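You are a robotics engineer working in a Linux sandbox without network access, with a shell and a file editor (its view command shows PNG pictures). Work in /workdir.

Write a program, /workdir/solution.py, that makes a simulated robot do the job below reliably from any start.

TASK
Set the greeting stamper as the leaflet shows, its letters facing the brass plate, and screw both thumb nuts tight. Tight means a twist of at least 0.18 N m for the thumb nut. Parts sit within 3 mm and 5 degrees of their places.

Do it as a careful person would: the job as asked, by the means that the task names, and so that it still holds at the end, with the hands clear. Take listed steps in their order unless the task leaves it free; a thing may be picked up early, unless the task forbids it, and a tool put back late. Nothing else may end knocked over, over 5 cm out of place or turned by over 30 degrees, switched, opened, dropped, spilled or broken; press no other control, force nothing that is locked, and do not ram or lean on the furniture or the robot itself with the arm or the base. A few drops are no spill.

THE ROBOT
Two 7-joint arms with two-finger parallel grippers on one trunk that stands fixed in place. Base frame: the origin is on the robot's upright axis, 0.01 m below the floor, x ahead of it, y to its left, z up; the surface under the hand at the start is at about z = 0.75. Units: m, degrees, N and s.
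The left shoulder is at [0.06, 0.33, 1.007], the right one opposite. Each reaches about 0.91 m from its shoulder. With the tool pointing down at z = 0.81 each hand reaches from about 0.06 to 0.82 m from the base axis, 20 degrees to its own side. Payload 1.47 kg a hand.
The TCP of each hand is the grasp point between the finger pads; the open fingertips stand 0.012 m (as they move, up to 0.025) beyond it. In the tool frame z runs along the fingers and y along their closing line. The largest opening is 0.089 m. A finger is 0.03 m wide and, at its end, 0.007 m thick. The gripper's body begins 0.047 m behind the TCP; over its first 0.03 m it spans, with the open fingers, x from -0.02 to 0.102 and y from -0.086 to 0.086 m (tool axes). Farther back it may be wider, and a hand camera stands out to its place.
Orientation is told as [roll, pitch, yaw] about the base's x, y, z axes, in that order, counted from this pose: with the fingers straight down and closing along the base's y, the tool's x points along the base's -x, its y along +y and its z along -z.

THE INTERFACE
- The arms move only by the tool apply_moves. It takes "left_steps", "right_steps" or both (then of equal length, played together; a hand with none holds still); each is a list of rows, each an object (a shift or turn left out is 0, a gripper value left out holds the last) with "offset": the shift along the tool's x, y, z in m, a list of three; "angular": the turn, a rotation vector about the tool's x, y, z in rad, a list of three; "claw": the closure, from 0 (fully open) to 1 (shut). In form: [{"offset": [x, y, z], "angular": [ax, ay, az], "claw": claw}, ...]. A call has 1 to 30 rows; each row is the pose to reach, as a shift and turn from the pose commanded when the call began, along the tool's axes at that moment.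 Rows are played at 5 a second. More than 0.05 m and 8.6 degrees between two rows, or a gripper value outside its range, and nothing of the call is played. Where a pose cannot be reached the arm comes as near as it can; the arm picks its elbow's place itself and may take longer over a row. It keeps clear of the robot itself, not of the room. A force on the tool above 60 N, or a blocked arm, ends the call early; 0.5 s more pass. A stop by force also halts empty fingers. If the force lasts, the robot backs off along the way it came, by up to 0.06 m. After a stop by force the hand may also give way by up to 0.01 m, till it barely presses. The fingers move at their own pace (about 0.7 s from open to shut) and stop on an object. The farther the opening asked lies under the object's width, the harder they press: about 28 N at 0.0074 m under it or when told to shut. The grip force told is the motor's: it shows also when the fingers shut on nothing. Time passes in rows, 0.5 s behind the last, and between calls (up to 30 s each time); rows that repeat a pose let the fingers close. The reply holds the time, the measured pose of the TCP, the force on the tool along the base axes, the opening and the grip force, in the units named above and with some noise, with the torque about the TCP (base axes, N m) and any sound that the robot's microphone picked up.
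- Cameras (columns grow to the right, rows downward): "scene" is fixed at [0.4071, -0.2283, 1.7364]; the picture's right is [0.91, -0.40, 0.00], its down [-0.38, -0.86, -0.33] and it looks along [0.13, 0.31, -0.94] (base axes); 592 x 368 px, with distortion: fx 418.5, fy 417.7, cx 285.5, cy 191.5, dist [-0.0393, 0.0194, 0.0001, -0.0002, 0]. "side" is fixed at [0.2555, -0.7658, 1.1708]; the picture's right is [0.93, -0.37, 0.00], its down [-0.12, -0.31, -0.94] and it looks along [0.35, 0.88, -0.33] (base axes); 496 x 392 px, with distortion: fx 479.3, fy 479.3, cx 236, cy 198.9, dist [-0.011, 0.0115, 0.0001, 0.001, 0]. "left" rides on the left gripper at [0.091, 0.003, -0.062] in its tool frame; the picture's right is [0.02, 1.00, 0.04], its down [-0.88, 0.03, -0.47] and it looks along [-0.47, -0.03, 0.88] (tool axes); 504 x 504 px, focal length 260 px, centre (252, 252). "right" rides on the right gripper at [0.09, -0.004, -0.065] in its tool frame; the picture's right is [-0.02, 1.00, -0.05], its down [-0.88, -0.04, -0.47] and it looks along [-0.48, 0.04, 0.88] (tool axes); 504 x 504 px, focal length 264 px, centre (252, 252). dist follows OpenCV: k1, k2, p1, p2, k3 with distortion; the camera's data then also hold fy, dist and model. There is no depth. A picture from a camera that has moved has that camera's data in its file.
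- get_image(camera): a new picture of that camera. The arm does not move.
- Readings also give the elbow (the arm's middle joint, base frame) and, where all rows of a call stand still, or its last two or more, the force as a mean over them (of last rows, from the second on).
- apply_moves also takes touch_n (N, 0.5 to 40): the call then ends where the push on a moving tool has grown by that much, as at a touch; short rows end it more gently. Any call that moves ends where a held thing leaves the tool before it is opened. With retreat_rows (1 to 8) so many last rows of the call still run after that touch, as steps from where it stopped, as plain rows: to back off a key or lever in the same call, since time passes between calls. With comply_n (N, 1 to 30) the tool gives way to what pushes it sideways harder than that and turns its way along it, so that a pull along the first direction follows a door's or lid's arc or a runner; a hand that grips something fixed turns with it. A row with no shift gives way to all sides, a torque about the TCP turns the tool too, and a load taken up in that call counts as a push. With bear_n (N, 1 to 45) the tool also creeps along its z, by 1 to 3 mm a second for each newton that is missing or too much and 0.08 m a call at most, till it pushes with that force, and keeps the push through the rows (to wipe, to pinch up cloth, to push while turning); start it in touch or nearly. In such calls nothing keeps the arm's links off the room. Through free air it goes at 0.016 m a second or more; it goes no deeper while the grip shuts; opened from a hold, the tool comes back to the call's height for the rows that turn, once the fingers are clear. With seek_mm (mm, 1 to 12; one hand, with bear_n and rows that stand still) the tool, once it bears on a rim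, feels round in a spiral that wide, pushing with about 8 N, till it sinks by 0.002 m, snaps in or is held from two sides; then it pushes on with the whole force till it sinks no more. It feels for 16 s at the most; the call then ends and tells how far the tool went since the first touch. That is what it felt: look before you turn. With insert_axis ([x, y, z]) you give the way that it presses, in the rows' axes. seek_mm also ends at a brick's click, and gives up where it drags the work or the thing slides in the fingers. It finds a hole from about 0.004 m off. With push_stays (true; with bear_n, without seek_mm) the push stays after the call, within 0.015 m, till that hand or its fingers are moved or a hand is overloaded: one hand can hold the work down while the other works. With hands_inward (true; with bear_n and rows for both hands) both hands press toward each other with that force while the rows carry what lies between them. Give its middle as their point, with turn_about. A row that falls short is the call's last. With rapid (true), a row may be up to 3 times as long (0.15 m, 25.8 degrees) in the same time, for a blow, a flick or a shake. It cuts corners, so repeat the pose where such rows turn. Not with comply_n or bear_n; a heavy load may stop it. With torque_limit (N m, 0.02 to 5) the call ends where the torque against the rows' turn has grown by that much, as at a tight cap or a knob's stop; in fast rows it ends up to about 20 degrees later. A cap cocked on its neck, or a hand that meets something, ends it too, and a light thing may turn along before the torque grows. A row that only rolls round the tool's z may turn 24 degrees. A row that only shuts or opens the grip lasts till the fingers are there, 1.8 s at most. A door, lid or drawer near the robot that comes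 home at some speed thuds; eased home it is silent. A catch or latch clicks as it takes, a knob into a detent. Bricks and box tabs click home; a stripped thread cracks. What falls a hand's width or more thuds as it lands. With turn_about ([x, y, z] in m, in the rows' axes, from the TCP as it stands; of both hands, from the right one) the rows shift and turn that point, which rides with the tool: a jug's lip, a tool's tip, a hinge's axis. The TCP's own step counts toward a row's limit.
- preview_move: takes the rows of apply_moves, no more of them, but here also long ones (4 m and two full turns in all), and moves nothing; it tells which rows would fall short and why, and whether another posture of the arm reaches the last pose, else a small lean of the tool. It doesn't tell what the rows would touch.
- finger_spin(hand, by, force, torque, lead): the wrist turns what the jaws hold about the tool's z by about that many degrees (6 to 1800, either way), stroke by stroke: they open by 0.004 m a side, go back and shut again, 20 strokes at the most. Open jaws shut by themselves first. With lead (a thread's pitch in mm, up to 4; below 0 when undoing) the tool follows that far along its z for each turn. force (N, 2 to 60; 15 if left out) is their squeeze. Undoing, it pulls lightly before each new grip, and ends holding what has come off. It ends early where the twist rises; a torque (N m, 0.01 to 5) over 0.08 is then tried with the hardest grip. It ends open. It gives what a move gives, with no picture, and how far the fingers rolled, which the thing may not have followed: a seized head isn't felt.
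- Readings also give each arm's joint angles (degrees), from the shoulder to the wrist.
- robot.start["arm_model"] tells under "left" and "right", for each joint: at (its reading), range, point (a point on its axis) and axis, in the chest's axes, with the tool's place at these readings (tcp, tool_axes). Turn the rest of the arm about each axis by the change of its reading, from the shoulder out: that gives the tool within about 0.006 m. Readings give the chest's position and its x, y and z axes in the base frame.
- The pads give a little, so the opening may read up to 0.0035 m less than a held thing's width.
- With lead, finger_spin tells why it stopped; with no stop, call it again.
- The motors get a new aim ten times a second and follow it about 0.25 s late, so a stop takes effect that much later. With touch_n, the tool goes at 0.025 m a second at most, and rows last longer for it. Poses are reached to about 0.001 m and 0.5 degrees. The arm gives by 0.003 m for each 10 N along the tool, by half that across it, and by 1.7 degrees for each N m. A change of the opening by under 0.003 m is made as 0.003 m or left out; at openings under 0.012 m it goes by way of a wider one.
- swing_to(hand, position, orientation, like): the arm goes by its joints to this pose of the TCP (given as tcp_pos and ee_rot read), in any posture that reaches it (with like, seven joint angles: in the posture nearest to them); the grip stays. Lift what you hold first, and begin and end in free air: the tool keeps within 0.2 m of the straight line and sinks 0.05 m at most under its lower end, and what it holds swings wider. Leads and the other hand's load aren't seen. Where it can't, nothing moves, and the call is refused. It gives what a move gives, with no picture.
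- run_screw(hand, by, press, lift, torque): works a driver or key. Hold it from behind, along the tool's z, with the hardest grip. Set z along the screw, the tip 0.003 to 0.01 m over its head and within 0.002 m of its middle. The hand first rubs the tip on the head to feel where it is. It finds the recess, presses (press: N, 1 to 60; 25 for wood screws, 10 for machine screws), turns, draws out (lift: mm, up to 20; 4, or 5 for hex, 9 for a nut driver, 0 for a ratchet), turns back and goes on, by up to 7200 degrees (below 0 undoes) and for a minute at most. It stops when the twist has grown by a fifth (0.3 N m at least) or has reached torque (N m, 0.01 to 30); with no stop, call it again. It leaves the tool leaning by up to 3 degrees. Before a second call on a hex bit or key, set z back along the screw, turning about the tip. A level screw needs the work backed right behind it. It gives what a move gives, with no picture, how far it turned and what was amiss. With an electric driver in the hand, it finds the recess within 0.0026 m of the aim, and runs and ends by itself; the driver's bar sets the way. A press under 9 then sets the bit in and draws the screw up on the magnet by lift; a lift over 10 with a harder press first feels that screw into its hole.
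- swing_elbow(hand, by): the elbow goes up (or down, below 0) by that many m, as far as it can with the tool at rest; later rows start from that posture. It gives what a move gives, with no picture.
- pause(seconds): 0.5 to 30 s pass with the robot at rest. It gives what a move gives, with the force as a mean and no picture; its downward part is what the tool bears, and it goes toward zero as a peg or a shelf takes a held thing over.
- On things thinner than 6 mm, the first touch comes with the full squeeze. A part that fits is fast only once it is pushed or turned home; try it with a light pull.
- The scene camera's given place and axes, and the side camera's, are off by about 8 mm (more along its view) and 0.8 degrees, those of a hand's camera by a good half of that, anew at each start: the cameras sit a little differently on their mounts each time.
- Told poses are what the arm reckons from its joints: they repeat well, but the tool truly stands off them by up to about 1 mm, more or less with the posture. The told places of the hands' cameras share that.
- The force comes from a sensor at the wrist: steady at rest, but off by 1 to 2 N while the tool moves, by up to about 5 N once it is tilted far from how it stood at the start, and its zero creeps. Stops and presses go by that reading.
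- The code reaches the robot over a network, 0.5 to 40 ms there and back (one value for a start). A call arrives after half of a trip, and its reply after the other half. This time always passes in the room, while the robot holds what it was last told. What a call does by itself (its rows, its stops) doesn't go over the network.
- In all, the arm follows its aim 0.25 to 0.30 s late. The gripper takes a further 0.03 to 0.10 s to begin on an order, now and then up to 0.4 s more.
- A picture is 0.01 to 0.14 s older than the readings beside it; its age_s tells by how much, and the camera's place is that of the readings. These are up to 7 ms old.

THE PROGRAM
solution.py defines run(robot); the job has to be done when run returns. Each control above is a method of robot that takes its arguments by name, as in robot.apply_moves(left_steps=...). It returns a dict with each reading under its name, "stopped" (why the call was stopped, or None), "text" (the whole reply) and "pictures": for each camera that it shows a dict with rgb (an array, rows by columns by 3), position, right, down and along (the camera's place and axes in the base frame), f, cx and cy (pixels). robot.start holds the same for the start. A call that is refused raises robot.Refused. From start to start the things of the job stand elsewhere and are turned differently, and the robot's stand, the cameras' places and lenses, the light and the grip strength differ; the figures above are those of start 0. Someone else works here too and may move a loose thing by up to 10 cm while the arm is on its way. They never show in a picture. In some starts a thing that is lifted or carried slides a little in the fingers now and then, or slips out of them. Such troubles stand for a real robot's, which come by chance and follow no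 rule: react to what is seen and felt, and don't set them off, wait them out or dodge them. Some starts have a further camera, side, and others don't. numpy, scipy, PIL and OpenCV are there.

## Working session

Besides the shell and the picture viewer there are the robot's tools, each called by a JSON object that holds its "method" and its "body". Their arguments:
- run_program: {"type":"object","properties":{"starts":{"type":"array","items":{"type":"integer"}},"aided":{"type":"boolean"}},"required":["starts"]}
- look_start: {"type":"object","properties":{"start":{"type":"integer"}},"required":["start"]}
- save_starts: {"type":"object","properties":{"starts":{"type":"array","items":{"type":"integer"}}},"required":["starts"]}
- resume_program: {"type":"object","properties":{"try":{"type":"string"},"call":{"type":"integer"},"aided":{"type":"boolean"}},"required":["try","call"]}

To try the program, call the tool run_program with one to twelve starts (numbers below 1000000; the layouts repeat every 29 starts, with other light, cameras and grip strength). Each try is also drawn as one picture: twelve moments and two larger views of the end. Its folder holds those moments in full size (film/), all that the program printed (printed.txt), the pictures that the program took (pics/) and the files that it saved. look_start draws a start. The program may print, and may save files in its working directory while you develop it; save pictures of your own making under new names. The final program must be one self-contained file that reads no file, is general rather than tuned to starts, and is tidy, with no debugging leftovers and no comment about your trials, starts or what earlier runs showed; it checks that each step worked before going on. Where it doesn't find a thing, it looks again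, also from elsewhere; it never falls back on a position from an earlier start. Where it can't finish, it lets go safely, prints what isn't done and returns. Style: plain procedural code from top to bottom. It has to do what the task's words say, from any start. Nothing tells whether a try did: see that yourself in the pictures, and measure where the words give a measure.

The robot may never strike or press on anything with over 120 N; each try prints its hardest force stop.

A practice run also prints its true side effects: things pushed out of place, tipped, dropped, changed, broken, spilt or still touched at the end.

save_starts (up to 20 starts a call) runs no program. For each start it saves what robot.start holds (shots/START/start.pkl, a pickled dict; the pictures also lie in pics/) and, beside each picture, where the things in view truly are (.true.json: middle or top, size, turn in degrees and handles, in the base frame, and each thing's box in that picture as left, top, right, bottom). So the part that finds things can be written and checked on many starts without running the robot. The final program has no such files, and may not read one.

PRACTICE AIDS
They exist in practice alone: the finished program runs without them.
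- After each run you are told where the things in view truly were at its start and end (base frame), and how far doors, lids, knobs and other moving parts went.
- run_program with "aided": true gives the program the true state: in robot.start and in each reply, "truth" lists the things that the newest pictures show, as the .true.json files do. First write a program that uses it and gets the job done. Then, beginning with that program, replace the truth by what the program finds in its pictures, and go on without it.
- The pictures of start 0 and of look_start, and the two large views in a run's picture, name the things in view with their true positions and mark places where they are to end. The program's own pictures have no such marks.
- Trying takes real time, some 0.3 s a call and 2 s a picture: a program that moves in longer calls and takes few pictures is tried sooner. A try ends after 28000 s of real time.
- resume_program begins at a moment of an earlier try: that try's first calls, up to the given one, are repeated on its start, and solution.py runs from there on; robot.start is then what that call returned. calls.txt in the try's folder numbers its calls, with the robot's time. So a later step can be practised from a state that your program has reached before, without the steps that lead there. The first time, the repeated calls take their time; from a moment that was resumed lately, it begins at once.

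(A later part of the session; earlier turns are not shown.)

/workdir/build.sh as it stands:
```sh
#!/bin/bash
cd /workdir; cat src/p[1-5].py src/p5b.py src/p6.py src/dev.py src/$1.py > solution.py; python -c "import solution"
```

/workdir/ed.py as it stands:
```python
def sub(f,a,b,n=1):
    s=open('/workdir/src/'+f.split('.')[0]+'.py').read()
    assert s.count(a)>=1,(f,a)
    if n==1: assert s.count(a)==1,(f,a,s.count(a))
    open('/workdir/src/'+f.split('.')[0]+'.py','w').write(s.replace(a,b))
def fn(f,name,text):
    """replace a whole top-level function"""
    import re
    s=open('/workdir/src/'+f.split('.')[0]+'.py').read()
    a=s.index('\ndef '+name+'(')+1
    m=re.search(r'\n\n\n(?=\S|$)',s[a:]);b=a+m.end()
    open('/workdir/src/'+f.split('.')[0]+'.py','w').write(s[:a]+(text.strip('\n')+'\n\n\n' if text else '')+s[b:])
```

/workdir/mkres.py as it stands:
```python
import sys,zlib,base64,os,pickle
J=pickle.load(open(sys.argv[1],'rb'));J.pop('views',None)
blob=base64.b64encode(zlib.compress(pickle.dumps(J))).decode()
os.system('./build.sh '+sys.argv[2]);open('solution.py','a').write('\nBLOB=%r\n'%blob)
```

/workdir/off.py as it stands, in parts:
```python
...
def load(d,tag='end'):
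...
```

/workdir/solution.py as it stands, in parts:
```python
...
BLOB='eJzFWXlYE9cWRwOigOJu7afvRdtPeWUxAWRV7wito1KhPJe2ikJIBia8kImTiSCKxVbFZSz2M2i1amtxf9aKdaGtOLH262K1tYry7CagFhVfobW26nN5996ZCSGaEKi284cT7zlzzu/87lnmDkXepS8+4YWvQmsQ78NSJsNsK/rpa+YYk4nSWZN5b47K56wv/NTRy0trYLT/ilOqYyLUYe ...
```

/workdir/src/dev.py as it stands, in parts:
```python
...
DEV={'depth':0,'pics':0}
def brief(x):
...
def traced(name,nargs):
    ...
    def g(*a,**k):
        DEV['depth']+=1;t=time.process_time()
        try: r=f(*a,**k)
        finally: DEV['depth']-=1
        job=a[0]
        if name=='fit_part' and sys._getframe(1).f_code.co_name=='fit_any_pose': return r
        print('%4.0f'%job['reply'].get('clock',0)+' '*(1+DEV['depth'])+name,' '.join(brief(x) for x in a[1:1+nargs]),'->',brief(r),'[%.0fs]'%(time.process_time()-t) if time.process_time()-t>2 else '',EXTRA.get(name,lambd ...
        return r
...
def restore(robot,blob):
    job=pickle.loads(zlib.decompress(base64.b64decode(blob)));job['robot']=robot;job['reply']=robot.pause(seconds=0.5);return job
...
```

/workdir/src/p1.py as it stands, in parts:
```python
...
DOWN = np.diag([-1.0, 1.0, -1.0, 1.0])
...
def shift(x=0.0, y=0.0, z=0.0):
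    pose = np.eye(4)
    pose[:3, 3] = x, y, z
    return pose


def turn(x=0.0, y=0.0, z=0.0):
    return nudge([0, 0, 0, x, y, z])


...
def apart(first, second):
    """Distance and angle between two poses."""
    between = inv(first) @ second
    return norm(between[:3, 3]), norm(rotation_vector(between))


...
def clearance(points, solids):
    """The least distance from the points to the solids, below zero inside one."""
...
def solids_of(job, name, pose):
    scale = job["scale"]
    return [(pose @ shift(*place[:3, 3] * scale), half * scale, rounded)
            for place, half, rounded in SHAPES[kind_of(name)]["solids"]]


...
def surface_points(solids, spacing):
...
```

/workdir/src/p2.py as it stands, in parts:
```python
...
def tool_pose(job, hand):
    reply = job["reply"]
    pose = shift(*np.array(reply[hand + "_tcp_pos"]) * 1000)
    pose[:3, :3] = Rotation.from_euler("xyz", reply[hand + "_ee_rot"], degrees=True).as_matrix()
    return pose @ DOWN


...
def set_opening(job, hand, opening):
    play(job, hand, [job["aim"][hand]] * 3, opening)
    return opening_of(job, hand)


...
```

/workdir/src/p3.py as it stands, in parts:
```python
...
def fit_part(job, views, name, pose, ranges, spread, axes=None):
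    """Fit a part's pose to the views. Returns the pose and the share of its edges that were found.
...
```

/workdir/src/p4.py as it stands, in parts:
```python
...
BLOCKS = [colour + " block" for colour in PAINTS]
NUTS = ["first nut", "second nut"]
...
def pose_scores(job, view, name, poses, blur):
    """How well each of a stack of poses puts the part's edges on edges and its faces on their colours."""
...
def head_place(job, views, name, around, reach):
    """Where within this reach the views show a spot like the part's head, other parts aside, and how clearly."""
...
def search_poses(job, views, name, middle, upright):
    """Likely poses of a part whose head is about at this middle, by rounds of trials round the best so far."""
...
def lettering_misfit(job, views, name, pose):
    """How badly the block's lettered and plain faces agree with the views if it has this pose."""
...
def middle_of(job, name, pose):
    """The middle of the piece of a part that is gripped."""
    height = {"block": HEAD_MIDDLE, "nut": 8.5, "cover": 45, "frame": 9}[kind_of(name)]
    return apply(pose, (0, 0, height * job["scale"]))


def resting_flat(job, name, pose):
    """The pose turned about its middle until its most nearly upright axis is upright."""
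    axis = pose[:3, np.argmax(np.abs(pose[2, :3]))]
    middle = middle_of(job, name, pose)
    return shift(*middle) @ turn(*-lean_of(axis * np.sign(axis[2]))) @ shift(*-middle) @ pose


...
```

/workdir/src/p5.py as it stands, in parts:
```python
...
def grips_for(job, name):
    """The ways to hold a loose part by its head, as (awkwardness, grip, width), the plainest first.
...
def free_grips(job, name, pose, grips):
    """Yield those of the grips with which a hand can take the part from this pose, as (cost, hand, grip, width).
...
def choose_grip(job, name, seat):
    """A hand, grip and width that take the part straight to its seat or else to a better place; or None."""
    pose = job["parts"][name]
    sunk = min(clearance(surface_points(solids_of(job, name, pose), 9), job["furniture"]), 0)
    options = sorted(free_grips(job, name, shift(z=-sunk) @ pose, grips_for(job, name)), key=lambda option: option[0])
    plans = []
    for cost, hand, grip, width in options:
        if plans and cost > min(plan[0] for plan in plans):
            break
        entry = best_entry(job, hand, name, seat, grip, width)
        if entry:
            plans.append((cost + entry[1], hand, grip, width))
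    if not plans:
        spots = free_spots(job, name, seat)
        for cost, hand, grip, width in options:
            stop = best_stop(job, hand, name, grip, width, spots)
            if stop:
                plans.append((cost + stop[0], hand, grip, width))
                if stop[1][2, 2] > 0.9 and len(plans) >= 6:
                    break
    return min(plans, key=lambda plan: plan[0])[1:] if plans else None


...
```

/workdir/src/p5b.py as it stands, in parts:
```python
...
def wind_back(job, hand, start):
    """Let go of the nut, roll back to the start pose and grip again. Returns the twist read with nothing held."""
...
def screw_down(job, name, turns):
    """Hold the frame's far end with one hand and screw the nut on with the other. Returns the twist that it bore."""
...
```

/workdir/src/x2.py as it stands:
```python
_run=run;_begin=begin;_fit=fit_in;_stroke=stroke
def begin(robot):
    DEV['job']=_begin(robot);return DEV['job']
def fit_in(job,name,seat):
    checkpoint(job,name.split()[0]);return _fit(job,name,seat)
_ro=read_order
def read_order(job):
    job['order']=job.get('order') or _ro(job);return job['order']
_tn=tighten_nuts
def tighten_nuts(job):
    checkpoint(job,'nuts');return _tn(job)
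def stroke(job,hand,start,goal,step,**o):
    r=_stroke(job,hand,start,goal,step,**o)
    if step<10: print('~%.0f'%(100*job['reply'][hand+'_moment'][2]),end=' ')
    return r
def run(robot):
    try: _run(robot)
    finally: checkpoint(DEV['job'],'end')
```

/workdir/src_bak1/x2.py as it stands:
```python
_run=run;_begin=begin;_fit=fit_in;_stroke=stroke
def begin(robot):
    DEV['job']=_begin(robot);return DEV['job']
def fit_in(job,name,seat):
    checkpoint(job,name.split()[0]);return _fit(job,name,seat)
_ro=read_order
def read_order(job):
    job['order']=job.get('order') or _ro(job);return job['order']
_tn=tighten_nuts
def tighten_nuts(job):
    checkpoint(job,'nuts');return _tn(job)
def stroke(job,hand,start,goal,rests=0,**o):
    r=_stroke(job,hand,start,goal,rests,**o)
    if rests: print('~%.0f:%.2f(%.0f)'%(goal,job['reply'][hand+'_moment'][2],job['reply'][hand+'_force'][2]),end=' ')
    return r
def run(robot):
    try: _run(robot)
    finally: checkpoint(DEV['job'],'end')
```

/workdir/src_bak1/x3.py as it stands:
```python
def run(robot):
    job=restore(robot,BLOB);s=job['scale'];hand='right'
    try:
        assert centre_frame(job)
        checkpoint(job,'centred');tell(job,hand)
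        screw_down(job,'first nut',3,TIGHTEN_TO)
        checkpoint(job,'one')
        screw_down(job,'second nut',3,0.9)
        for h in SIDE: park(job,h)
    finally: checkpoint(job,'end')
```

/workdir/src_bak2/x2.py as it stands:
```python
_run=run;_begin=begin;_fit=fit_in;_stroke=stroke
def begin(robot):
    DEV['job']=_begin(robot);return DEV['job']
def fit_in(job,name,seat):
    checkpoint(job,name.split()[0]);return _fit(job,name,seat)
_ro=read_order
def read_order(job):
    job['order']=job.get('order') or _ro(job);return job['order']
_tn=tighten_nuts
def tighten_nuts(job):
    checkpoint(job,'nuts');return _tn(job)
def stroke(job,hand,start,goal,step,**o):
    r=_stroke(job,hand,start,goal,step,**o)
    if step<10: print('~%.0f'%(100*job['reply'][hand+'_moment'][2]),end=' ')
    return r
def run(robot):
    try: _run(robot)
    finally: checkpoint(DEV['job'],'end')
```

View /workdir/v/a.png

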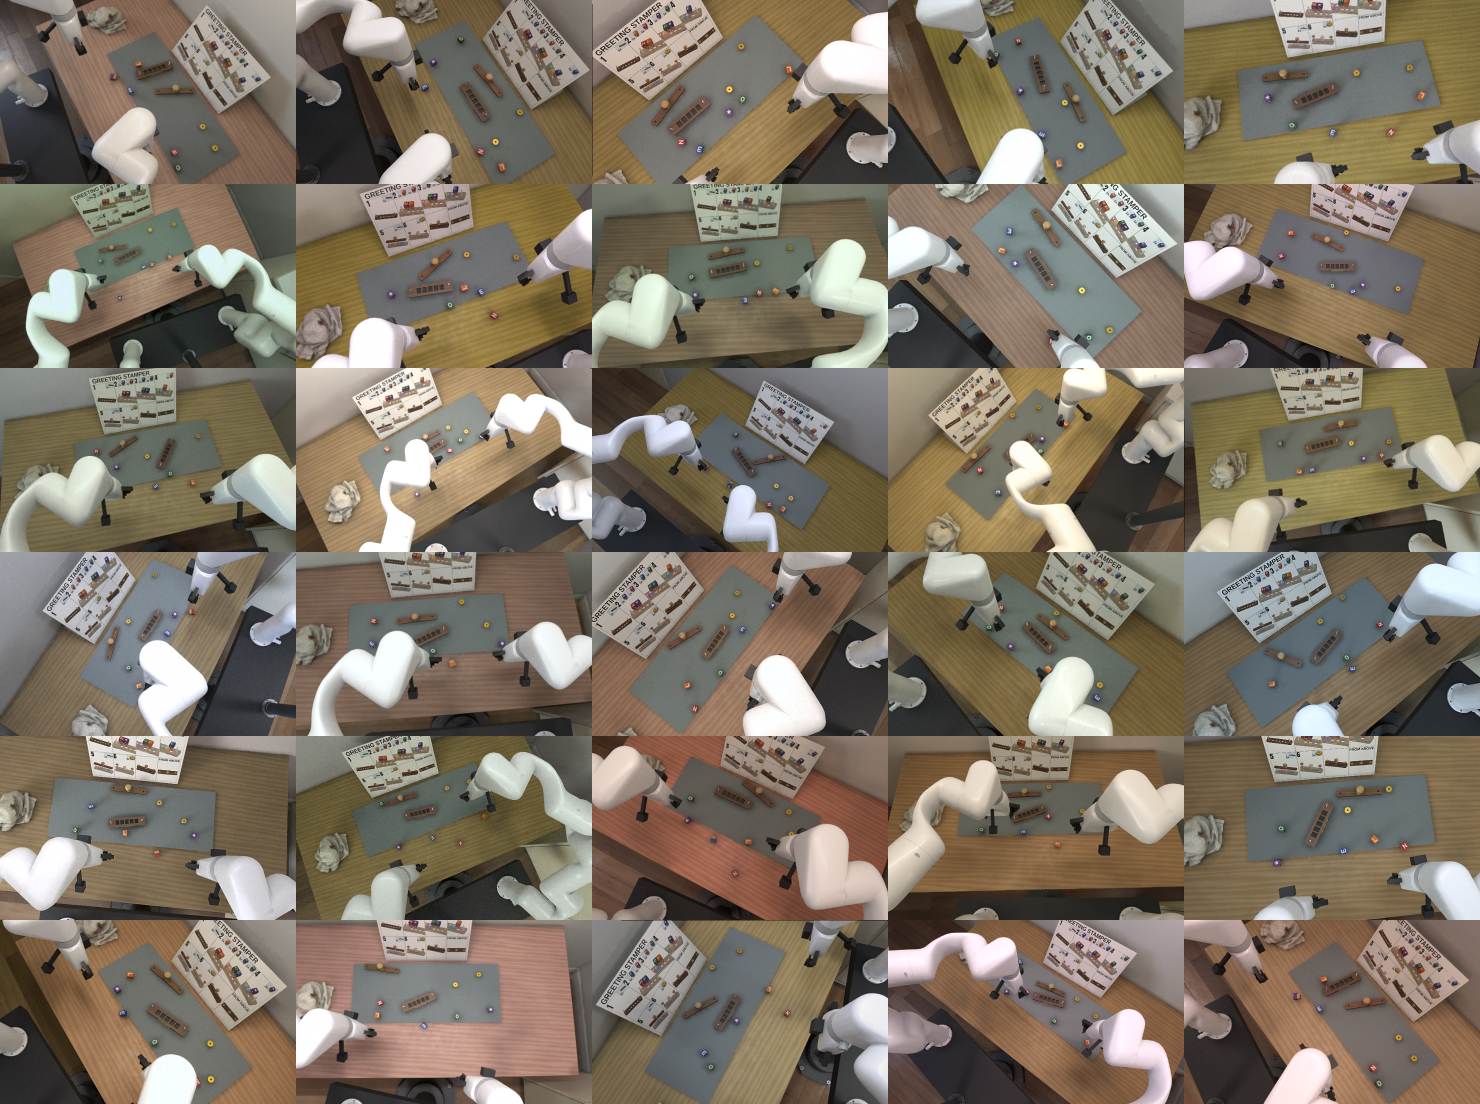

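```bash
cd /workdir && cat t10.py; cat > t14.py <<'EOF'
from off import *
for r,ns,rough in [('023_start26',(107,108,109),shift(702.2,-60.2,741)),('023_start15',(192,193,194),shift(637,-38,737.4)),('023_start1',(77,78,79),shift(674,-68,799))]:
    job,V=load('runs/'+r);job['held']={};job['tried']={};name='first nut'
    for k in (2,3):
      vs=[V[n] for n in ns[:k]]
      m=head_place(job,vs,name,rough[:3,3],44)[0];print(r,k,m)
      for up in (True,False):
        for p in search_poses(job,vs,name,m,up)[:4]:
            q,Q=fit_part(job,vs,name,p,[0]*6,(2,2,2,6,6,6),shift(*m))
            f,F=fit_part(job,vs,name,q@shift(z=17.5*job['scale'])@DOWN,[0]*6,(2,2,2,6,6,6),shift(*m))
            print('  ',up,brief(q),'%.2f'%Q,'%.0f'%sum(pose_scores(job,v,name,q[None],1)[0] for v in vs),brief(f),'%.2f'%F,'%.0f'%sum(pose_scores(job,v,name,f[None],1)[0] for v in vs))
EOF
python t14.py
```

```text
from off import *
ims=[];lab=[]
pat=sys.argv[1];lim=float(sys.argv[2])
for r in sys.argv[3:]:
    job,V=load('runs/'+r);job['held']={};last=None
    for l in open(f'runs/{r}/printed.txt'):
        m=re.search(r'fit_part \((view[^)]*)\) (.*?) ->',l)
        if m: last=m[1]
        m=re.search(r'examine (.*?) (<.*?>) -> (\w+) +(<.*>)',l)
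        if not m or not re.search(pat,m[1]) or last is None: continue
        vs=[V[int(x[4:])] for x in last.split()];name=m[1];rough=P(m[2]);old=P(m[4]);job['parts']={};tag=r[-2:]+' '+last.replace('view','');last=None
        t=time.process_time()
        c1=head_place(job,vs[:1],name,middle_of(job,name,rough),44)[1]
        if len(vs)<2: continue
        h,c=head_place(job,vs,name,middle_of(job,name,rough),44)
        p=fit_any_pose(job,vs,name,h) if c>.12 else None;t=time.process_time()-t
        qs=0 if name in BLOCKS else fit_standing(job,vs,name,rough)[1]
        if p is None: print(tag,name[:6],m[3],'c %.2f %.2f qs %.2f'%(c1,c,qs),'None %.0fs'%t);continue
        q=fit_part(job,vs,name,p,[0]*6,[.01]*6)[1];d=norm(middle_of(job,name,p)-middle_of(job,name,old));a=np.degrees(np.arccos(min(1,p[:3,2]@old[:3,2])))
        if q<lim or d>1 or a>3 or c<.2:
            print(tag,name[:6],m[3],'c %.2f %.2f qs %.2f q %.2f'%(c1,c,qs,q),'dh %.1f d %.1f a %.0f %.0fs'%(norm(h-middle_of(job,name,p)),d,a,t))
            ims.append(overlay(job,vs[-1],[(name,p)],half=200 if name=='cover' else 50,zoom=.9 if name=='cover' else 1.8));lab.append(tag)
if ims: mont(ims,4 if pat=='cover' else 8,'v/a.png',lab)
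023_start26 2 [702.2  -60.2  744.05]
   True <701.9 -60.0 736.6 ^0.6,-0.8 y11.2> 0.62 61 <701.8 -59.7 752.2 v-2.0,-0.1 y11.0> 0.77 70
   True <701.9 -59.9 736.6 ^0.6,-0.7 y-86.6> 0.63 61 <701.8 -59.7 752.2 v-1.9,-0.3 y-86.8> 0.78 70
   False <701.9 -59.7 752.1 v-2.6,0.2 y84.8> 0.76 69 <701.9 -61.2 736.1 ^-8.0,0.4 y85.4> 0.58 56
   False <701.9 -60.0 736.5 ^0.7,-0.9 y15.0> 0.61 60 <701.8 -59.7 752.1 v-2.4,-0.5 y14.6> 0.75 68
   False <701.9 -59.5 736.7 ^2.3,-0.7 y46.9> 0.61 59 <701.8 -59.7 752.2 v-1.8,-0.1 y46.7> 0.78 70
   False <701.9 -59.8 736.6 ^1.3,-0.6 y155.3> 0.60 61 <701.9 -59.7 752.2 v-2.0,-0.0 y155.0> 0.76 69
023_start26 3 [702.2  -60.2  744.05]
   True <702.0 -60.0 736.7 ^0.3,-0.7 y-34.5> 0.64 90 <702.2 -60.0 752.2 v-0.6,1.0 y-34.8> 0.75 105
   True <702.0 -59.9 736.7 ^0.3,-0.8 y-66.2> 0.65 90 <702.0 -59.8 752.1 v-1.4,0.5 y-66.4> 0.72 102
   False <702.1 -60.0 752.2 v-0.8,1.1 y-130.1> 0.70 105 <702.0 -59.9 736.7 ^0.5,-0.5 y-130.1> 0.63 90
   False <702.0 -59.8 752.1 v-1.9,0.8 y-130.0> 0.67 103 <702.0 -59.9 736.7 ^0.4,-0.6 y-130.0> 0.62 90
   False <702.1 -59.9 752.2 v-0.5,1.0 y176.2> 0.73 105 <701.9 -59.9 736.7 ^0.5,-0.2 y176.3> 0.60 90
   False <702.2 -59.9 752.2 v-1.1,1.0 y168.9> 0.72 104 <701.9 -59.9 736.7 ^0.7,0.0 y168.7> 0.60 89
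023_start15 2 [634.8  -35.8  750.39]
   True <635.2 -40.0 735.9 ^-5.2,1.9 y35.0> 0.40 35 <634.7 -38.3 752.6 v-4.9,5.8 y33.0> 0.54 30
   True <635.4 -40.1 735.3 ^-4.1,2.8 y-48.6> 0.42 34 <634.8 -38.6 752.3 v-3.8,7.1 y-50.1> 0.53 31
   False <641.7 -39.0 751.3 v8.3,58.3 y40.5> 0.56 54 <627.5 -37.6 741.7 ^11.4,60.5 y39.2> 0.66 53
   False <630.7 -36.5 748.0 ^-3.2,56.9 y44.3> 0.55 56 <644.3 -35.3 757.9 v-1.2,55.0 y44.3> 0.51 40
   False <630.5 -36.7 748.2 ^-5.5,59.7 y-37.3> 0.57 54 <644.4 -34.8 756.7 v-7.3,60.0 y-36.8> 0.49 44
   False <641.7 -39.0 751.4 v8.0,58.1 y136.6> 0.51 55 <627.4 -37.5 741.4 ^12.8,60.4 y134.6> 0.65 51
023_start15 3 [634.8  -38.   750.39]
   True <634.5 -37.2 740.4 ^-3.0,0.5 y-29.3> 0.51 52 <634.3 -36.2 755.3 v-5.2,1.2 y-29.0> 0.47 48
   True <634.3 -37.6 739.4 ^0.1,1.4 y-51.9> 0.46 53 <635.0 -37.9 755.3 v4.1,7.4 y-51.3> 0.42 48
   False <629.9 -36.7 743.3 ^3.4,44.8 y6.2> 0.77 78 <641.0 -37.8 754.6 v5.3,43.2 y5.9> 0.85 78
   False <629.9 -36.8 743.3 ^3.2,44.9 y-34.3> 0.78 76 <641.0 -37.7 754.6 v4.8,43.3 y-34.6> 0.82 77
   False <630.7 -38.8 747.3 ^-11.5,56.9 y-129.8> 0.46 80 <644.1 -35.8 755.7 v-13.5,59.3 y-129.2> 0.35 64
   False <630.8 -38.4 747.8 ^-5.2,60.7 y-51.0> 0.48 74 <645.3 -36.9 755.6 v-5.5,59.6 y-50.8> 0.42 54
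023_start1 2 [674.   -68.   804.84]
   True <674.1 -68.0 797.9 ^-0.7,1.8 y-20.8> 0.41 43 <674.9 -67.4 815.0 v-2.4,4.1 y-20.8> 0.39 45
   True <674.1 -67.9 798.3 ^-1.8,-1.2 y-60.7> 0.39 47 <673.6 -67.1 814.7 v-3.5,-0.5 y-60.9> 0.37 46
   False <672.8 -72.7 799.9 ^-41.0,6.8 y-103.5> 0.89 77 <674.8 -62.0 812.7 v-39.2,7.4 y-104.0> 0.63 60
   False <672.9 -72.7 800.0 ^-41.1,6.6 y137.2> 0.89 77 <674.7 -61.9 812.7 v-39.5,7.2 y136.7> 0.60 61
   False <672.8 -72.7 800.0 ^-41.0,6.8 y-42.8> 0.89 77 <674.7 -61.9 812.7 v-39.4,7.1 y-43.2> 0.60 60
   False <672.9 -72.8 800.0 ^-41.0,6.6 y-175.5> 0.87 76 <674.7 -61.9 812.8 v-39.2,7.2 y-176.0> 0.62 61
023_start1 3 [674.   -68.   804.84]
   True <674.1 -68.0 797.9 ^-1.4,1.2 y-62.0> 0.38 44 <674.2 -66.4 814.3 v-7.7,2.5 y-61.0> 0.35 55
   True <672.6 -67.9 797.9 ^-1.7,6.0 y-101.2> 0.41 45 <674.8 -66.7 814.6 v-5.1,7.0 y-99.8> 0.39 52
   False <672.8 -72.8 800.1 ^-41.4,6.9 y-112.3> 0.82 103 <674.0 -61.1 813.4 v-43.1,6.2 y-111.5> 0.57 73
   False <672.8 -72.8 800.1 ^-41.3,7.1 y137.3> 0.85 102 <675.3 -60.9 812.4 v-44.7,9.0 y137.6> 0.51 78
   False <672.8 -72.8 800.0 ^-41.4,6.9 y68.4> 0.84 103 <673.9 -61.1 813.3 v-42.7,5.5 y69.1> 0.55 71
   False <672.8 -72.8 800.1 ^-41.4,7.1 y-90.1> 0.83 101 <675.3 -60.8 812.3 v-44.8,8.9 y-90.3> 0.51 79
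```

```bash
cd /workdir && python - <<'EOF'
from ed import *
fn('p4','fit_any_pose','''def ground_gap(job, name, pose):
    """How far the part stands above the board or the table; below zero if it reaches into them."""
    return clearance(surface_points(solids_of(job, name, pose), 9), job["furniture"])


def fit_either_way(job, views, name, pose):
    """Refine a pose and tell which way round the part is, as (merit, certainty, pose).

    A block's outline is the same from behind, and a nut's nearly the same upside down.
    """
    def refined(start):
        return fit_part(job, views, name, start, [0] * 6, (2, 2, 2, 6, 6, 6), shift(*middle_of(job, name, start)))

    pose, quality = refined(pose)
    if name in BLOCKS:
        misfits = [lettering_misfit(job, views, name, pose @ turn(z=yaw)) for yaw in (0, 180)]
        return quality - 0.2 * min(misfits) / len(views), np.ptp(misfits), pose @ turn(z=180 * np.argmin(misfits))
    if name in NUTS:
        fits = [(pose, quality), refined(pose @ shift(z=17.5 * job["scale"]) @ DOWN)]
        merits = [quality - 0.1 * (2.5 < abs(ground_gap(job, name, pose)) < 7) for pose, quality in fits]
        return max(merits), 0.1 + np.ptp(merits), fits[np.argmax(merits)][0]
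    return quality, 1.0, pose


def fit_any_pose(job, views, name, middle):
    """The part's pose, however it lies, from views of several sides; None if they leave it in doubt."""
    fits = []
    for upright in (True, False):
        fits += [fit_either_way(job, views, name, pose) for pose in search_poses(job, views, name, middle, upright)]
        merit, certainty, pose = max(fits, key=lambda fit: fit[0])
        if merit > 0.7:
            break
    if (merit < 0.5 or certainty < 0.1) if len(views) > 2 else (merit < 0.7 or certainty < 0.2):
        return None
    flat = resting_flat(job, name, pose)
    return flat if apart(flat, pose)[1] < (1.5 if name == "cover" else 5) else pose
''')
sub('p5','''    pose = job["parts"][name]
    sunk = min(clearance(surface_points(solids_of(job, name, pose), 9), job["furniture"]), 0)
    options = sorted(free_grips(job, name, shift(z=-sunk) @ pose, grips_for(job, name)), key=lambda option: option[0])
''','''    pose = shift(z=max(-ground_gap(job, name, job["parts"][name]), 0)) @ job["parts"][name]
    options = sorted(free_grips(job, name, pose, grips_for(job, name)), key=lambda option: option[0])
''')
EOF
(time python t11.py) 2>&1 & python t10.py nut 0.75 023_start12 023_start22 023_start27 023_start1 023_start15 023_start26 022_start0 022_start3; wait; tail -3 runs/023_start26/calls.txt runs/023_start15/calls.txt runs/023_start1/calls.txt 2>/dev/null || for r in 26 15 1; do tail -n 2 runs/023_start$r/calls.txt | cut -c1-150; done
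```

```text
22 22 23 second True c 0.34 0.36 qs 0.74 q 0.75 dh 1.7 d 0.1 a 0 0s
22 72 73 second True c 0.31 0.32 qs 0.72 q 0.74 dh 1.8 d 0.1 a 0 0s
27 94 95 96 first  False c 0.04 0.05 qs 0.30 None 0s
27 102 103 first  True c 0.18 0.18 qs 0.75 q 0.74 dh 0.6 d 0.1 a 0 0s
t1 77 78 79 first  False c 0.42 0.36 qs 0.20 q 0.85 dh 2.1 d 7.0 a 42 3s
t1 81 82 first  False c 0.47 0.45 qs 0.24 None 2s
15 102 103 104 first  False c 0.14 0.26 qs 0.24 q 0.50 dh 2.1 d 50.7 a 66 3s
15 106 107 108 first  False c 0.41 0.37 qs 0.42 q 0.73 dh 2.2 d 51.0 a 135 3s
15 117 118 119 first  False c 0.27 0.37 qs 0.39 q 0.78 dh 1.7 d 50.6 a 134 3s
15 120 121 122 first  False c 0.34 0.11 qs 0.27 None 0s
15 131 132 first  True c 0.27 0.35 qs 0.45 None 2s
15 133 134 135 first  False c 0.27 0.37 qs 0.49 q 0.81 dh 1.6 d 3.9 a 136 3s
15 137 138 139 first  False c 0.41 0.37 qs 0.34 q 0.84 dh 1.9 d 3.8 a 134 3s
15 148 149 150 first  False c 0.27 0.37 qs 0.37 q 0.79 dh 1.9 d 3.9 a 137 3s
15 160 161 first  True c 0.28 0.36 qs 0.43 None 2s
15 162 163 164 first  False c 0.27 0.36 qs 0.43 None 3s
15 166 167 168 first  False c 0.40 0.37 qs 0.34 q 0.78 dh 1.8 d 4.1 a 134 3s
15 177 178 179 first  False c 0.28 0.37 qs 0.35 q 0.77 dh 1.6 d 4.4 a 133 3s
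15 181 182 183 first  False c 0.07 0.02 qs 0.27 None 0s
15 192 193 194 first  False c 0.28 0.37 qs 0.35 q 0.79 dh 1.9 d 3.9 a 136 3s
26 107 108 109 first  False c 0.41 0.41 qs 0.34 q 0.74 dh 0.2 d 117.9 a 179 0s
26 118 119 120 first  False c 0.41 0.41 qs 0.31 q 0.77 dh 0.6 d 117.8 a 179 1s
26 123 124 125 first  False c 0.40 0.13 qs 0.24 None 3s
26 134 135 136 first  False c 0.41 0.41 qs 0.38 q 0.81 dh 0.4 d 118.0 a 179 0s
26 138 139 140 first  False c 0.34 0.11 qs 0.29 None 0s
023_start26 <702.0 -60.0 752.2 v0.0,-0.0 y-34.8> (right <-3.1 -11.6 -15.6 ^-58.0,15.5 y75.0> 24.61) 9s
     <698.0 -71.3 767.8 v56.4,-20.4 y-109.8> <560.0 66.4 771.6 v-0.0,-30.0 y-0.0>
023_start26 <575.6 66.4 759.6 ^0.0,90.0 y-75.0> (right <-0.0 -19.3 15.8 v67.5,-0.0 y-90.0> 24.61) 5s
     <591.3 61.4 778.3 v14.2,22.7 y-177.0> <575.6 55.5 771.1 v42.5,-0.0 y-90.0>
023_start26 <575.6 66.4 748.7 ^-25.0,0.0 y0.0> (left <0.0 0.0 28.7 v-0.0,0.0 y75.0> 24.61) 8s
023_start15 <641.1 -37.8 754.6 v5.7,43.5 y5.9> (right <12.9 7.5 -13.7 ^33.7,-58.5 y30.0> 24.80) 3s
     <640.8 -33.5 774.4 v-18.5,-19.9 y-17.1> <528.0 -15.3 767.6 v-5.8,-21.7 y165.0>
023_start15 <541.2 -18.9 752.7 ^23.3,86.9 y135.0> (right <15.7 9.0 18.3 v-30.0,52.0 y30.0> 24.80) 4s
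     <558.8 -23.6 770.8 v7.8,29.0 y165.0> <541.2 -10.2 767.9 v-35.0,0.0 y90.0>
023_start15 <541.2 -18.9 743.7 ^25.0,-0.0 y60.0> (right <0.0 0.0 28.7 v-0.0,0.0 y30.0> 24.80) 8s
023_start1 <672.8 -72.8 800.1 ^-41.3,7.1 y8.9> (left <-2.2 -8.3 28.0 v7.2,-1.9 y75.0> 26.70) 5s
     <675.4 -60.7 826.6 v-33.8,6.3 y83.7> <588.7 -124.3 779.8 v5.3,-5.3 y45.0>
023_start1 <594.8 -118.2 751.9 ^-0.0,0.0 y-30.0> (right <0.0 0.0 28.9 v-0.0,0.0 y-135.0> 26.70) 6s

real	1m0.797s
user	0m54.334s
sys	0m0.359s
694 1201.5 s apply_moves
695 1203.0 s swing_to
822 1367.5 s apply_moves
823 1369.0 s swing_to
502 860.8 s apply_moves
503 863.8 s apply_moves
```

```bash
cd /workdir && cat src/x2.py > src/x3.py && cat >> src/x3.py <<'EOF'
def begin(robot):
    job=DEV['job']=restore(robot,BLOB);job.setdefault('tried',{});job.setdefault('twists',dict.fromkeys(NUTS,0.));return job
study_table=study_frame=find_plate=lambda job:True
_loc=locate;_fit2=fit_in
def locate(job,name): return name in job['fitted'] or (name in job['examined'] and sys._getframe(1).f_code.co_name=='assemble') or _loc(job,name)
def fit_in(job,name,seat): return name in job['fitted'] or _fit2(job,name,seat)
EOF
python mkres.py runs/023_start26/end.pkl x3
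```

```text
(no output)
```

{"method": "resume_program", "body": {"try": "023_start26", "call": 695, "aided": true}}

```text
start 26: the program crashed; ended at 1574 s after 184 calls; force stops 0; side effects: none; picture: runs/026_start26/film.png
truly, at the start (base frame, m): stamper frame middle [0.637, 0.137, 0.763], turned -55.0 degrees; red type block middle [0.59, 0.319, 0.754], turned -144.0 degrees; purple type block middle [0.67, -0.218, 0.754], turned -149.0 degrees; green type block middle [0.603, -0.063, 0.754], turned -70.0 degrees; blue type block middle [0.527, 0.087, 0.751], turned 141.0 degrees; orange type block middle [0.528, 0.317, 0.754], turned 96.0 degrees; stamper cover middle [0.767, 0.361, 0.766], turned 94.0 degrees; thumb nut middle [0.762, -0.024, 0.746], turned -89.0 degrees; thumb nut middle [0.84, -0.131, 0.746], turned -47.0 degrees; stamper parts board middle [0.694, 0.112, 0.737], turned -78.0 degrees; painted t-shirt middle [0.533, 0.661, 0.766], its own corners (two of the hem, then the upper outer ends) [[0.609, 0.682, 0.735], [0.54, 0.658, 0.735], [0.464, 0.747, 0.735], [0.602, 0.597, 0.735]], the middle of its top edge [0.446, 0.665, 0.739], 20% lying open
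truly, at the end (base frame, m): stamper frame middle [0.634, 0.0, 0.763], turned -90.0 degrees; red type block middle [0.634, 0.046, 0.756], turned -90.0 degrees; purple type block middle [0.633, 0.023, 0.756], turned -90.0 degrees; green type block middle [0.633, 0.0, 0.756], turned -91.0 degrees; blue type block middle [0.633, -0.023, 0.756], turned -91.0 degrees; orange type block middle [0.633, -0.046, 0.756], turned -90.0 degrees; stamper cover middle [0.634, 0.0, 0.797], turned 90.0 degrees; thumb nut middle [0.634, 0.074, 0.79], turned -153.0 degrees; thumb nut middle [0.633, -0.074, 0.787], turned -150.0 degrees; stamper parts board middle [0.695, 0.112, 0.737], turned -78.0 degrees; painted t-shirt middle [0.533, 0.661, 0.766], its own corners (two of the hem, then the upper outer ends) [[0.609, 0.682, 0.735], [0.54, 0.658, 0.735], [0.464, 0.747, 0.735], [0.602, 0.597, 0.735]], the middle of its top edge [0.446, 0.665, 0.739], 20% lying open; stamper leaflet middle [0.956, 0.168, 0.866], turned -78.0 degrees
me -> (<638.3 138.4 741.4 ^-0.0,-0.0 y-52.7> 0.79)  
1407   fit_part (view16) first nut -> (<683.1 79.4 785.1 ^0.1,-0.0 y107.3> 0.75)  
1407  is_seated first nut <73.8 0.0 45.1 ^-0.0,0.0 y0.0> -> True  
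1407 fit_in first nut -> True [31s] 
CHECKPOINT nuts 1406.6
1418   fit_part (view17) frame -> (<639.0 139.9 741.2 ^-0.0,0.0 y-52.9> 0.80)  
1423   creep left <595.6 197.2 768.5 v-0.0,0.0 y-52.9> -> 0.31  <595.3 197.3 768.3 v0.1,0.2 y-52.5>[0.6, 0.4, 0.7]
1424  pick left frame -> True  (frame <-72.5 0.2 26.8 v-0.0,0.0 y0.0>) w43.5
1452   fit_part (view18) frame -> (<634.2 0.2 741.6 ^-0.0,0.0 y-89.8> 0.85)  
1452  confirm_frame  -> True  
1452 slide_frame <635.0 0.0 741.4 ^-0.0,0.0 y-90.0> -> True  
1458   fit_part (view19) frame -> (<635.8 1.6 741.5 ^-0.0,0.0 y-90.1> 0.89)  
1464   creep left <635.9 90.0 773.3 v-45.0,0.0 y89.9> -> 0.72  <635.6 90.6 773.1 v-45.0,-0.2 y89.9>[0.8, 0.6, 0.2]
1465  pick left frame -> True  (frame <40.2 0.1 85.6 v0.0,-45.0 y180.0>) w43.5
1471   fit_part (view20) first nut -> (<634.3 -73.2 785.2 ^-0.0,-0.0 y-90.1> 0.78)  
1476   creep right <634.3 -73.2 814.9 v-0.0,-0.0 y-145.9> -> 0.55  <634.0 -73.7 814.8 v-0.1,0.1 y-145.9>[0.2, -0.2, 0.4]
1478  pick right first nut -> True  (first nut <0.1 -0.1 30.1 v-0.0,0.0 y-55.8>) w24.5
~3 ~2 ~3 ~2 ~1 ~2 ~1 ~2 1547  spin_nut right first nut 3.07 -> 0.03  
1564 screw_down first nut 3.07 -> 0.03  
1574  fit_part (view21) frame -> (<633.6 0.1 741.4 ^0.0,0.0 y-90.2> 0.87)  
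1574  fit_part (view21) first nut -> (<633.4 -73.9 781.9 ^0.1,-0.0 y-90.2> 0.76)  
1574 is_seated first nut <73.8 0.0 40.7 ^-0.0,0.0 y0.0> -> True  
CHECKPOINT end 1574.4
Traceback (most recent call last):
  File "solution.py", line 1857, in run
    try: _run(robot)
         ~~~~^^^^^^^
  File "solution.py", line 1773, in run
    undone = assemble(job)
  File "solution.py", line 1762, in assemble
    if not tighten_nuts(job):
           ~~~~~~~~~~~~^^^^^
  File "solution.py", line 1851, in tighten_nuts
    checkpoint(job,'nuts');return _tn(job)
                                  ~~~^^^^^
  File "solution.py", line 1741, in tighten_nuts
    job["twists"][name] = max(job["twists"][name], screw_down(job, name, max(turns_left(job, name), 0) + 3))
                              ~~~~~~~~~~~~~^^^^^^
KeyError: 'second nut'
```

```bash
cd /workdir && cut -c1-190 runs/026_start26/printed.txt | head -70; sed -i "s/job.setdefault('twists',dict.fromkeys(NUTS,0.))/job['twists']=dict.fromkeys(NUTS,0.)/" src/x3.py; python mkres.py runs/023_start15/end.pkl x3
```

```text
1210   fit_part (view1) first nut -> (<664.5 6.0 741.0 ^-0.0,0.0 y19.6> 0.00)  
1210  examine first nut <664.5 6.0 826.2 ^-0.5,0.5 y19.6> -> False  <664.5 6.0 826.2 ^-0.5,0.5 y19.6>
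1224   fit_part (view3) first nut -> (<697.6 -57.3 741.7 ^-0.0,-0.0 y-0.0> 0.57)  
1230   fit_part (view3 view4) first nut -> (<701.0 -59.9 741.1 ^0.0,-0.0 y-0.0> 0.37)  
1230    fit_part (view3 view4) first nut -> (<701.8 -60.1 736.7 ^0.5,0.1 y19.8> 0.66)  
1230    fit_part (view3 view4) first nut -> (<701.6 -60.2 752.3 v0.0,-1.1 y19.7> 0.78)  
1230    fit_part (view3 view4) first nut -> (<701.8 -60.0 736.7 ^0.6,0.1 y-28.5> 0.66)  
1230    fit_part (view3 view4) first nut -> (<701.6 -60.2 752.3 v-0.0,-1.1 y-28.5> 0.75)  
1230   fit_any_pose (view3 view4) first nut -> <701.8 -60.2 752.3 v-0.0,0.0 y19.7>  
1230  examine first nut <700.0 -60.0 741.0 ^-0.0,0.0 y0.0> -> True  <701.8 -60.2 752.3 v-0.0,0.0 y19.7>
1230 locate first nut -> True  
CHECKPOINT first 1230.4
1230  is_seated first nut <73.8 0.0 45.1 ^-0.0,0.0 y0.0> -> False  
1230  choose_grip first nut -> (right <8.5 -8.5 -15.6 ^-42.4,-42.4 y135.0> 24.61) [9s] 
1248   fit_part (view5) first nut -> (<702.1 -60.7 752.3 v-0.0,0.0 y19.7> 0.63)  
1253   creep right <697.0 -71.5 767.8 v54.3,-25.6 y-115.3> -> 0.28  <697.2 -71.4 767.8 v54.3,-25.4 y-115.1>[0.3, 0.2, 0.6]
1254  pick right first nut -> True  (first nut <-7.5 -0.1 17.9 ^-0.0,-60.0 y-135.0>) w24.5
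1256  insert right -> False  
1267   creep right <560.2 66.5 779.6 v-0.0,-30.0 y-0.0> -> 0.57  <560.5 66.0 779.5 v0.2,-30.2 y-0.0>[0.1, 0.0, 0.3]
1270   creep right <560.2 66.5 768.6 v-0.0,-30.0 y-0.0> -> 0.92  <560.4 66.3 769.5 v0.1,-30.2 y-0.1>[-0.4, -0.6, 2.6]
1276  set_aside right -> None  
1288    fit_part (view6) first nut -> (<584.5 65.4 741.0 ^0.0,0.0 y-90.2> 0.43)  
1293    fit_part (view6 view7) first nut -> (<584.4 64.2 741.0 ^0.0,0.0 y-90.2> 0.40)  
1293     fit_part (view6 view7) first nut -> (<585.3 65.7 745.4 ^-1.7,-2.5 y-7.6> 0.38)  
1293     fit_part (view6 view7) first nut -> (<584.8 65.5 763.2 v-5.8,-5.3 y-7.9> 0.39)  
1293     fit_part (view6 view7) first nut -> (<584.9 66.2 744.7 ^1.7,0.3 y-84.3> 0.37)  
1293     fit_part (view6 view7) first nut -> (<585.1 64.6 761.3 v3.5,0.2 y-83.6> 0.43)  
1293     fit_part (view6 view7) first nut -> (<576.3 65.6 753.0 ^-0.5,89.4 y-78.1> 0.79)  
1293     fit_part (view6 view7) first nut -> (<592.0 65.7 752.9 ^0.6,-89.8 y78.8> 0.74)  
1293     fit_part (view6 view7) first nut -> (<576.3 65.6 753.1 ^-0.5,89.7 y-126.8> 0.79)  
1293     fit_part (view6 view7) first nut -> (<592.1 65.6 753.0 ^-0.0,-90.0 y127.1> 0.78)  
1293     fit_part (view6 view7) first nut -> (<576.4 65.6 753.1 ^-0.1,90.1 y139.4> 0.78)  
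1293     fit_part (view6 view7) first nut -> (<592.1 65.7 753.0 ^-0.1,-90.0 y-139.4> 0.74)  
1293     fit_part (view6 view7) first nut -> (<576.3 65.6 753.0 ^-0.4,89.7 y178.4> 0.77)  
1293     fit_part (view6 view7) first nut -> (<592.1 65.5 753.1 ^-0.6,-90.4 y-178.4> 0.73)  
1293     fit_part (view6 view7) first nut -> (<576.3 65.4 752.9 ^-1.5,88.4 y103.0> 0.79)  
1293     fit_part (view6 view7) first nut -> (<592.0 65.7 753.0 ^0.7,-89.9 y-101.6> 0.75)  
1293     fit_part (view6 view7) first nut -> (<576.3 65.5 753.0 ^-1.2,89.3 y150.4> 0.77)  
1293     fit_part (view6 view7) first nut -> (<592.0 65.6 753.0 ^0.1,-90.1 y-149.6> 0.77)  
1293     fit_part (view6 view7) first nut -> (<576.4 65.6 753.1 ^-0.1,89.7 y69.1> 0.77)  
1293     fit_part (view6 view7) first nut -> (<592.1 65.5 753.1 ^-0.7,-90.6 y-69.5> 0.73)  
1293     fit_part (view6 view7) first nut -> (<592.1 65.5 753.1 ^-1.0,-90.7 y75.5> 0.76)  
1293     fit_part (view6 view7) first nut -> (<576.3 65.6 753.1 ^-0.0,90.0 y-76.2> 0.80)  
1293    fit_any_pose (view6 view7) first nut -> None  
1300    fit_part (view6 view7 view8) first nut -> (<584.4 64.1 741.2 ^0.0,0.0 y-90.2> 0.30)  
1300     fit_part (view6 view7 view8) first nut -> (<586.6 65.1 747.2 ^-1.9,-3.2 y61.8> 0.33)  
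1300     fit_part (view6 view7 view8) first nut -> (<584.8 65.5 763.4 v-5.6,-5.6 y62.1> 0.30)  
1300     fit_part (view6 view7 view8) first nut -> (<585.5 66.0 745.4 ^-1.6,2.0 y-31.8> 0.34)  
1300     fit_part (view6 view7 view8) first nut -> (<585.7 66.1 763.0 v-5.5,-2.6 y-31.7> 0.29)  
1300     fit_part (view6 view7 view8) first nut -> (<576.6 65.3 752.2 ^-2.3,85.2 y-61.5> 0.74)  
1300     fit_part (view6 view7 view8) first nut -> (<592.3 65.6 753.2 ^0.4,-91.3 y63.2> 0.70)  
1300     fit_part (view6 view7 view8) first nut -> (<576.6 65.3 752.2 ^-2.3,85.0 y-111.2> 0.73)  
1300     fit_part (view6 view7 view8) first nut -> (<592.3 65.6 753.2 ^0.4,-91.3 y112.9> 0.69)  
1300     fit_part (view6 view7 view8) first nut -> (<576.6 65.4 752.2 ^-1.6,85.0 y-157.1> 0.73)  
1300     fit_part (view6 view7 view8) first nut -> (<592.3 65.6 753.2 ^0.3,-91.3 y158.3> 0.69)  
1300     fit_part (view6 view7 view8) first nut -> (<576.6 65.4 752.2 ^-1.7,85.0 y-58.3> 0.74)  
1300     fit_part (view6 view7 view8) first nut -> (<592.3 65.6 753.2 ^0.2,-91.3 y59.5> 0.70)  
1300     fit_part (view6 view7 view8) first nut -> (<576.6 65.4 752.3 ^-2.1,85.0 y-9.0> 0.73)  
1300     fit_part (view6 view7 view8) first nut -> (<592.3 65.6 753.2 ^0.2,-91.2 y10.5> 0.70)  
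1300     fit_part (view6 view7 view8) first nut -> (<576.6 65.3 752.3 ^-2.3,85.3 y79.0> 0.75)  
1300     fit_part (view6 view7 view8) first nut -> (<592.3 65.6 753.2 ^0.3,-91.3 y-77.3> 0.69)  
1300     fit_part (view6 view7 view8) first nut -> (<576.6 65.4 752.2 ^-2.2,85.0 y-8.7> 0.73)  
1300     fit_part (view6 view7 view8) first nut -> (<592.3 65.6 753.2 ^0.2,-91.2 y10.2> 0.68)  
1300     fit_part (view6 view7 view8) first nut -> (<576.6 65.4 752.3 ^-2.0,84.8 y83.6> 0.75)  
1300     fit_part (view6 view7 view8) first nut -> (<592.3 65.6 753.2 ^0.2,-91.3 y-82.1> 0.70)  
1300    fit_any_pose (view6 view7 view8) first nut -> <576.6 65.3 752.3 ^-2.3,85.3 y79.0> [3s] 
1300   examine first nut <575.7 66.5 757.3 ^0.1,89.8 y-135.0> -> True [5s] <576.6 65.3 752.3 ^-2.3,85.3 y79.0>
1300  locate first nut -> True [5s] 
1300  is_seated first nut <73.8 0.0 45.1 ^-0.0,0.0 y0.0> -> False  
1300  choose_grip first nut -> (left <-5.0 18.7 15.8 v-65.2,-17.5 y105.0> 24.61) [4s] 
```

{"method": "resume_program", "body": {"try": "023_start15", "call": 823, "aided": true}}

```text
start 15: the program ran to its end; ended at 2411 s after 568 calls; force stops 0; side effects: none; picture: runs/027_start15/film.png
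truly, at the start (base frame, m): stamper frame middle [0.596, -0.113, 0.761], turned -95.0 degrees; red type block middle [0.438, -0.277, 0.742], turned 26.0 degrees; orange type block middle [0.506, 0.185, 0.752], turned 133.0 degrees; green type block middle [0.591, 0.131, 0.752], turned -36.0 degrees; blue type block middle [0.498, -0.109, 0.752], turned 78.0 degrees; purple type block middle [0.509, -0.219, 0.752], turned 170.0 degrees; stamper cover middle [0.728, 0.058, 0.764], turned 104.0 degrees; thumb nut middle [0.709, -0.08, 0.744], turned 81.0 degrees; thumb nut middle [0.711, -0.386, 0.744], turned 1.0 degrees; stamper parts board middle [0.627, -0.1, 0.735], turned -91.0 degrees
truly, at the end (base frame, m): stamper frame middle [0.601, 0.001, 0.761], turned -90.0 degrees; red type block middle [0.602, 0.046, 0.754], turned -90.0 degrees; orange type block middle [0.601, 0.023, 0.754], turned -91.0 degrees; green type block middle [0.601, 0.0, 0.754], turned -90.0 degrees; blue type block middle [0.601, -0.022, 0.753], turned -90.0 degrees; purple type block middle [0.601, -0.045, 0.753], turned -91.0 degrees; stamper cover middle [0.602, 0.0, 0.795], turned 90.0 degrees; thumb nut middle [0.602, 0.075, 0.784], turned 61.0 degrees; thumb nut middle [0.601, -0.074, 0.784], turned -81.0 degrees; painted t-shirt middle [0.608, 0.471, 0.763], its own corners (two of the hem, then the upper outer ends) [[0.687, 0.473, 0.733], [0.614, 0.467, 0.733], [0.562, 0.571, 0.733], [0.66, 0.392, 0.733]], the middle of its top edge [0.525, 0.496, 0.737], 20% lying open
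11.1 v-0.1,0.2 y-144.4>[0.1, 0.1, -0.1]
1965  pick right second nut -> True  (second nut <0.1 0.0 29.3 v-0.0,0.0 y-54.4>) w24.7
~3 ~3 ~3 ~2 ~2 ~3 ~1 ~1 ~3 ~2 ~1 ~3 ~3 ~3 ~3 ~2 ~2 ~2 ~3 ~3 ~3 ~4 ~5 ~1 ~3 ~3 ~2 ~0 ~2 ~2 ~2 ~3 ~2 ~2 ~3 ~2 ~2 ~3 ~2 ~4 ~3 ~2 ~3 ~2 ~2 ~3 ~2 ~3 ~2 ~3 ~3 ~5 ~11 ~16 ~16 ~17 ~17 ~18 ~19 ~19 ~14 ~22 ~7 ~16 ~21 ~8 ~19 ~20 ~20 ~21 ~22 ~26 ~23 ~23 ~20 ~22 ~22 ~20 ~19 ~27 ~14 ~16 ~28 2171  spin_nut right second nut 6.74 -> 0.27  
2191 screw_down second nut 6.74 -> 0.27  
2201   fit_part (view36) frame -> (<600.4 1.4 737.9 ^0.0,0.0 y-90.2> 0.87)  
2206   creep right <600.2 -87.5 769.6 v45.0,-0.1 y-90.2> -> 0.66  <600.1 -86.9 769.5 v45.1,-0.3 y-90.2>[-0.1, -0.8, 0.4]
2208  pick right frame -> True  (frame <40.3 -0.1 85.3 v-0.0,-45.0 y0.0>) w43.7
2217   fit_part (view37) first nut -> (<601.5 76.0 779.1 ^0.0,-0.0 y-90.2> 0.93)  
2222   creep left <601.5 76.0 808.8 v0.0,-0.0 y-65.2> -> 0.43  <601.7 76.1 808.4 v-0.0,0.3 y-65.0>[0.1, 0.4, 0.9]
2223  pick left first nut -> True  (first nut <-0.2 -0.1 29.2 v-0.0,0.0 y25.0>) w24.4
~7 ~4 ~5 ~5 ~5 ~5 ~6 ~6 ~8 ~7 ~9 ~6 ~8 ~11 ~12 ~8 ~14 ~11 ~12 ~17 ~13 ~15 ~12 ~21 ~18 ~22 ~15 ~18 ~14 ~17 ~20 ~20 ~24 ~19 ~18 ~24 ~19 ~20 ~22 ~23 ~19 ~20 ~23 ~22 ~18 2318  spin_nut left first nut 4.02 -> 0.24  
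2337 screw_down first nut 4.02 -> 0.24  
2346   fit_part (view38) frame -> (<601.9 1.5 737.4 ^-0.0,0.0 y-90.2> 0.82)  
2352   creep left <602.2 90.5 769.2 v-45.0,0.1 y89.8> -> 0.78  <602.8 90.2 768.8 v-44.8,0.2 y89.6>[-0.3, 0.2, 0.3]
2353  pick left frame -> True  (frame <41.1 0.6 85.4 v0.0,-45.0 y180.0>) w43.9
2359   fit_part (view39) second nut -> (<601.2 -72.9 777.6 ^-0.0,0.0 y-90.2> 0.76)  
2364   creep right <601.2 -72.9 807.3 v-0.0,0.0 y-144.6> -> 0.61  <600.9 -72.7 806.8 v-0.1,0.1 y-144.6>[0.2, 0.3, 0.4]
2366  pick right second nut -> True  (second nut <0.3 -0.0 29.2 v-0.0,0.0 y-54.4>) w24.7
~17 ~19 ~30 2375  spin_nut right second nut 3.00 -> 0.30  
2391 screw_down second nut 3.00 -> 0.30  
2397  fit_part (view40) frame -> (<602.2 1.1 738.4 ^0.0,0.0 y-90.2> 0.84)  
2397  fit_part (view40) first nut -> (<602.4 75.5 778.0 ^0.0,0.0 y-90.2> 0.87)  
2397 is_seated first nut <-74.4 0.0 40.2 ^-0.0,0.0 y0.0> -> True  
2407  fit_part (view41) frame -> (<600.7 0.3 738.7 ^0.0,0.0 y-90.3> 0.87)  
2407  fit_part (view41) second nut -> (<600.3 -73.3 777.8 ^-0.1,0.2 y-90.3> 0.79)  
2407 is_seated second nut <74.4 0.0 40.2 ^-0.0,0.0 y0.0> -> True  
The stamper is set. The nuts bore 0.24 and 0.30 N m.
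CHECKPOINT end 2411.0
```

```bash
cd /workdir && tail -n 1 runs/027_start15/calls.txt; sed -i "s/f_code.co_name=='fit_any_pose'/f_code.co_name=='refined'/" src/dev.py; cat > src/x4.py <<'EOF'
def yaw(job,hand):
    T=job['robot'].get_image(camera=hand).get('truth',[]);p=tool_pose(job,hand)[:3,3]/1000
    T=[t for t in T if t['name']=='thumb nut' and abs(t['centre'][1]-p[1])<.02]
    return (T[0]['yaw'],T[0]['centre'][2]) if T else None
def say(job,hand,tag):
    r=job['reply'];print('#',tag,r[hand+'_moment'],r[hand+'_force'],r[hand+'_finger_force'],r[hand+'_width'],yaw(job,hand))
def spin_nut(job,hand,name,turns):
    start=job['aim'][hand]
    say(job,hand,'start')
    for mode in ('short','long slow','long fast','shut','deep'):
        if mode=='deep': start=start@shift(z=2.5)
        wind_back(job,hand,start)
        if mode=='shut': set_opening(job,hand,0)
        if mode.startswith('long'): stroke(job,hand,start,150,5.5 if 'slow' in mode else 19)
        else:
            for a in range(15,151,15): stroke(job,hand,start,a,5.5);print(job['reply'][hand+'_moment'][2],end=' ')
        say(job,hand,mode)
    wind_back(job,hand,start)
    job['reply']=job['robot'].finger_spin(hand=hand,by=200,force=60,torque=0.4,lead=0.1)
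    print(job['reply']['text'][:600]);say(job,hand,'spin');job['aim'][hand]=tool_pose(job,hand)
    return 0
def run(robot):
    job=restore(robot,BLOB)
    for n in NUTS: screw_down(job,n,3)
EOF
python mkres.py runs/027_start15/end.pkl x4
```

```text
1391 2411.0 s apply_moves
```

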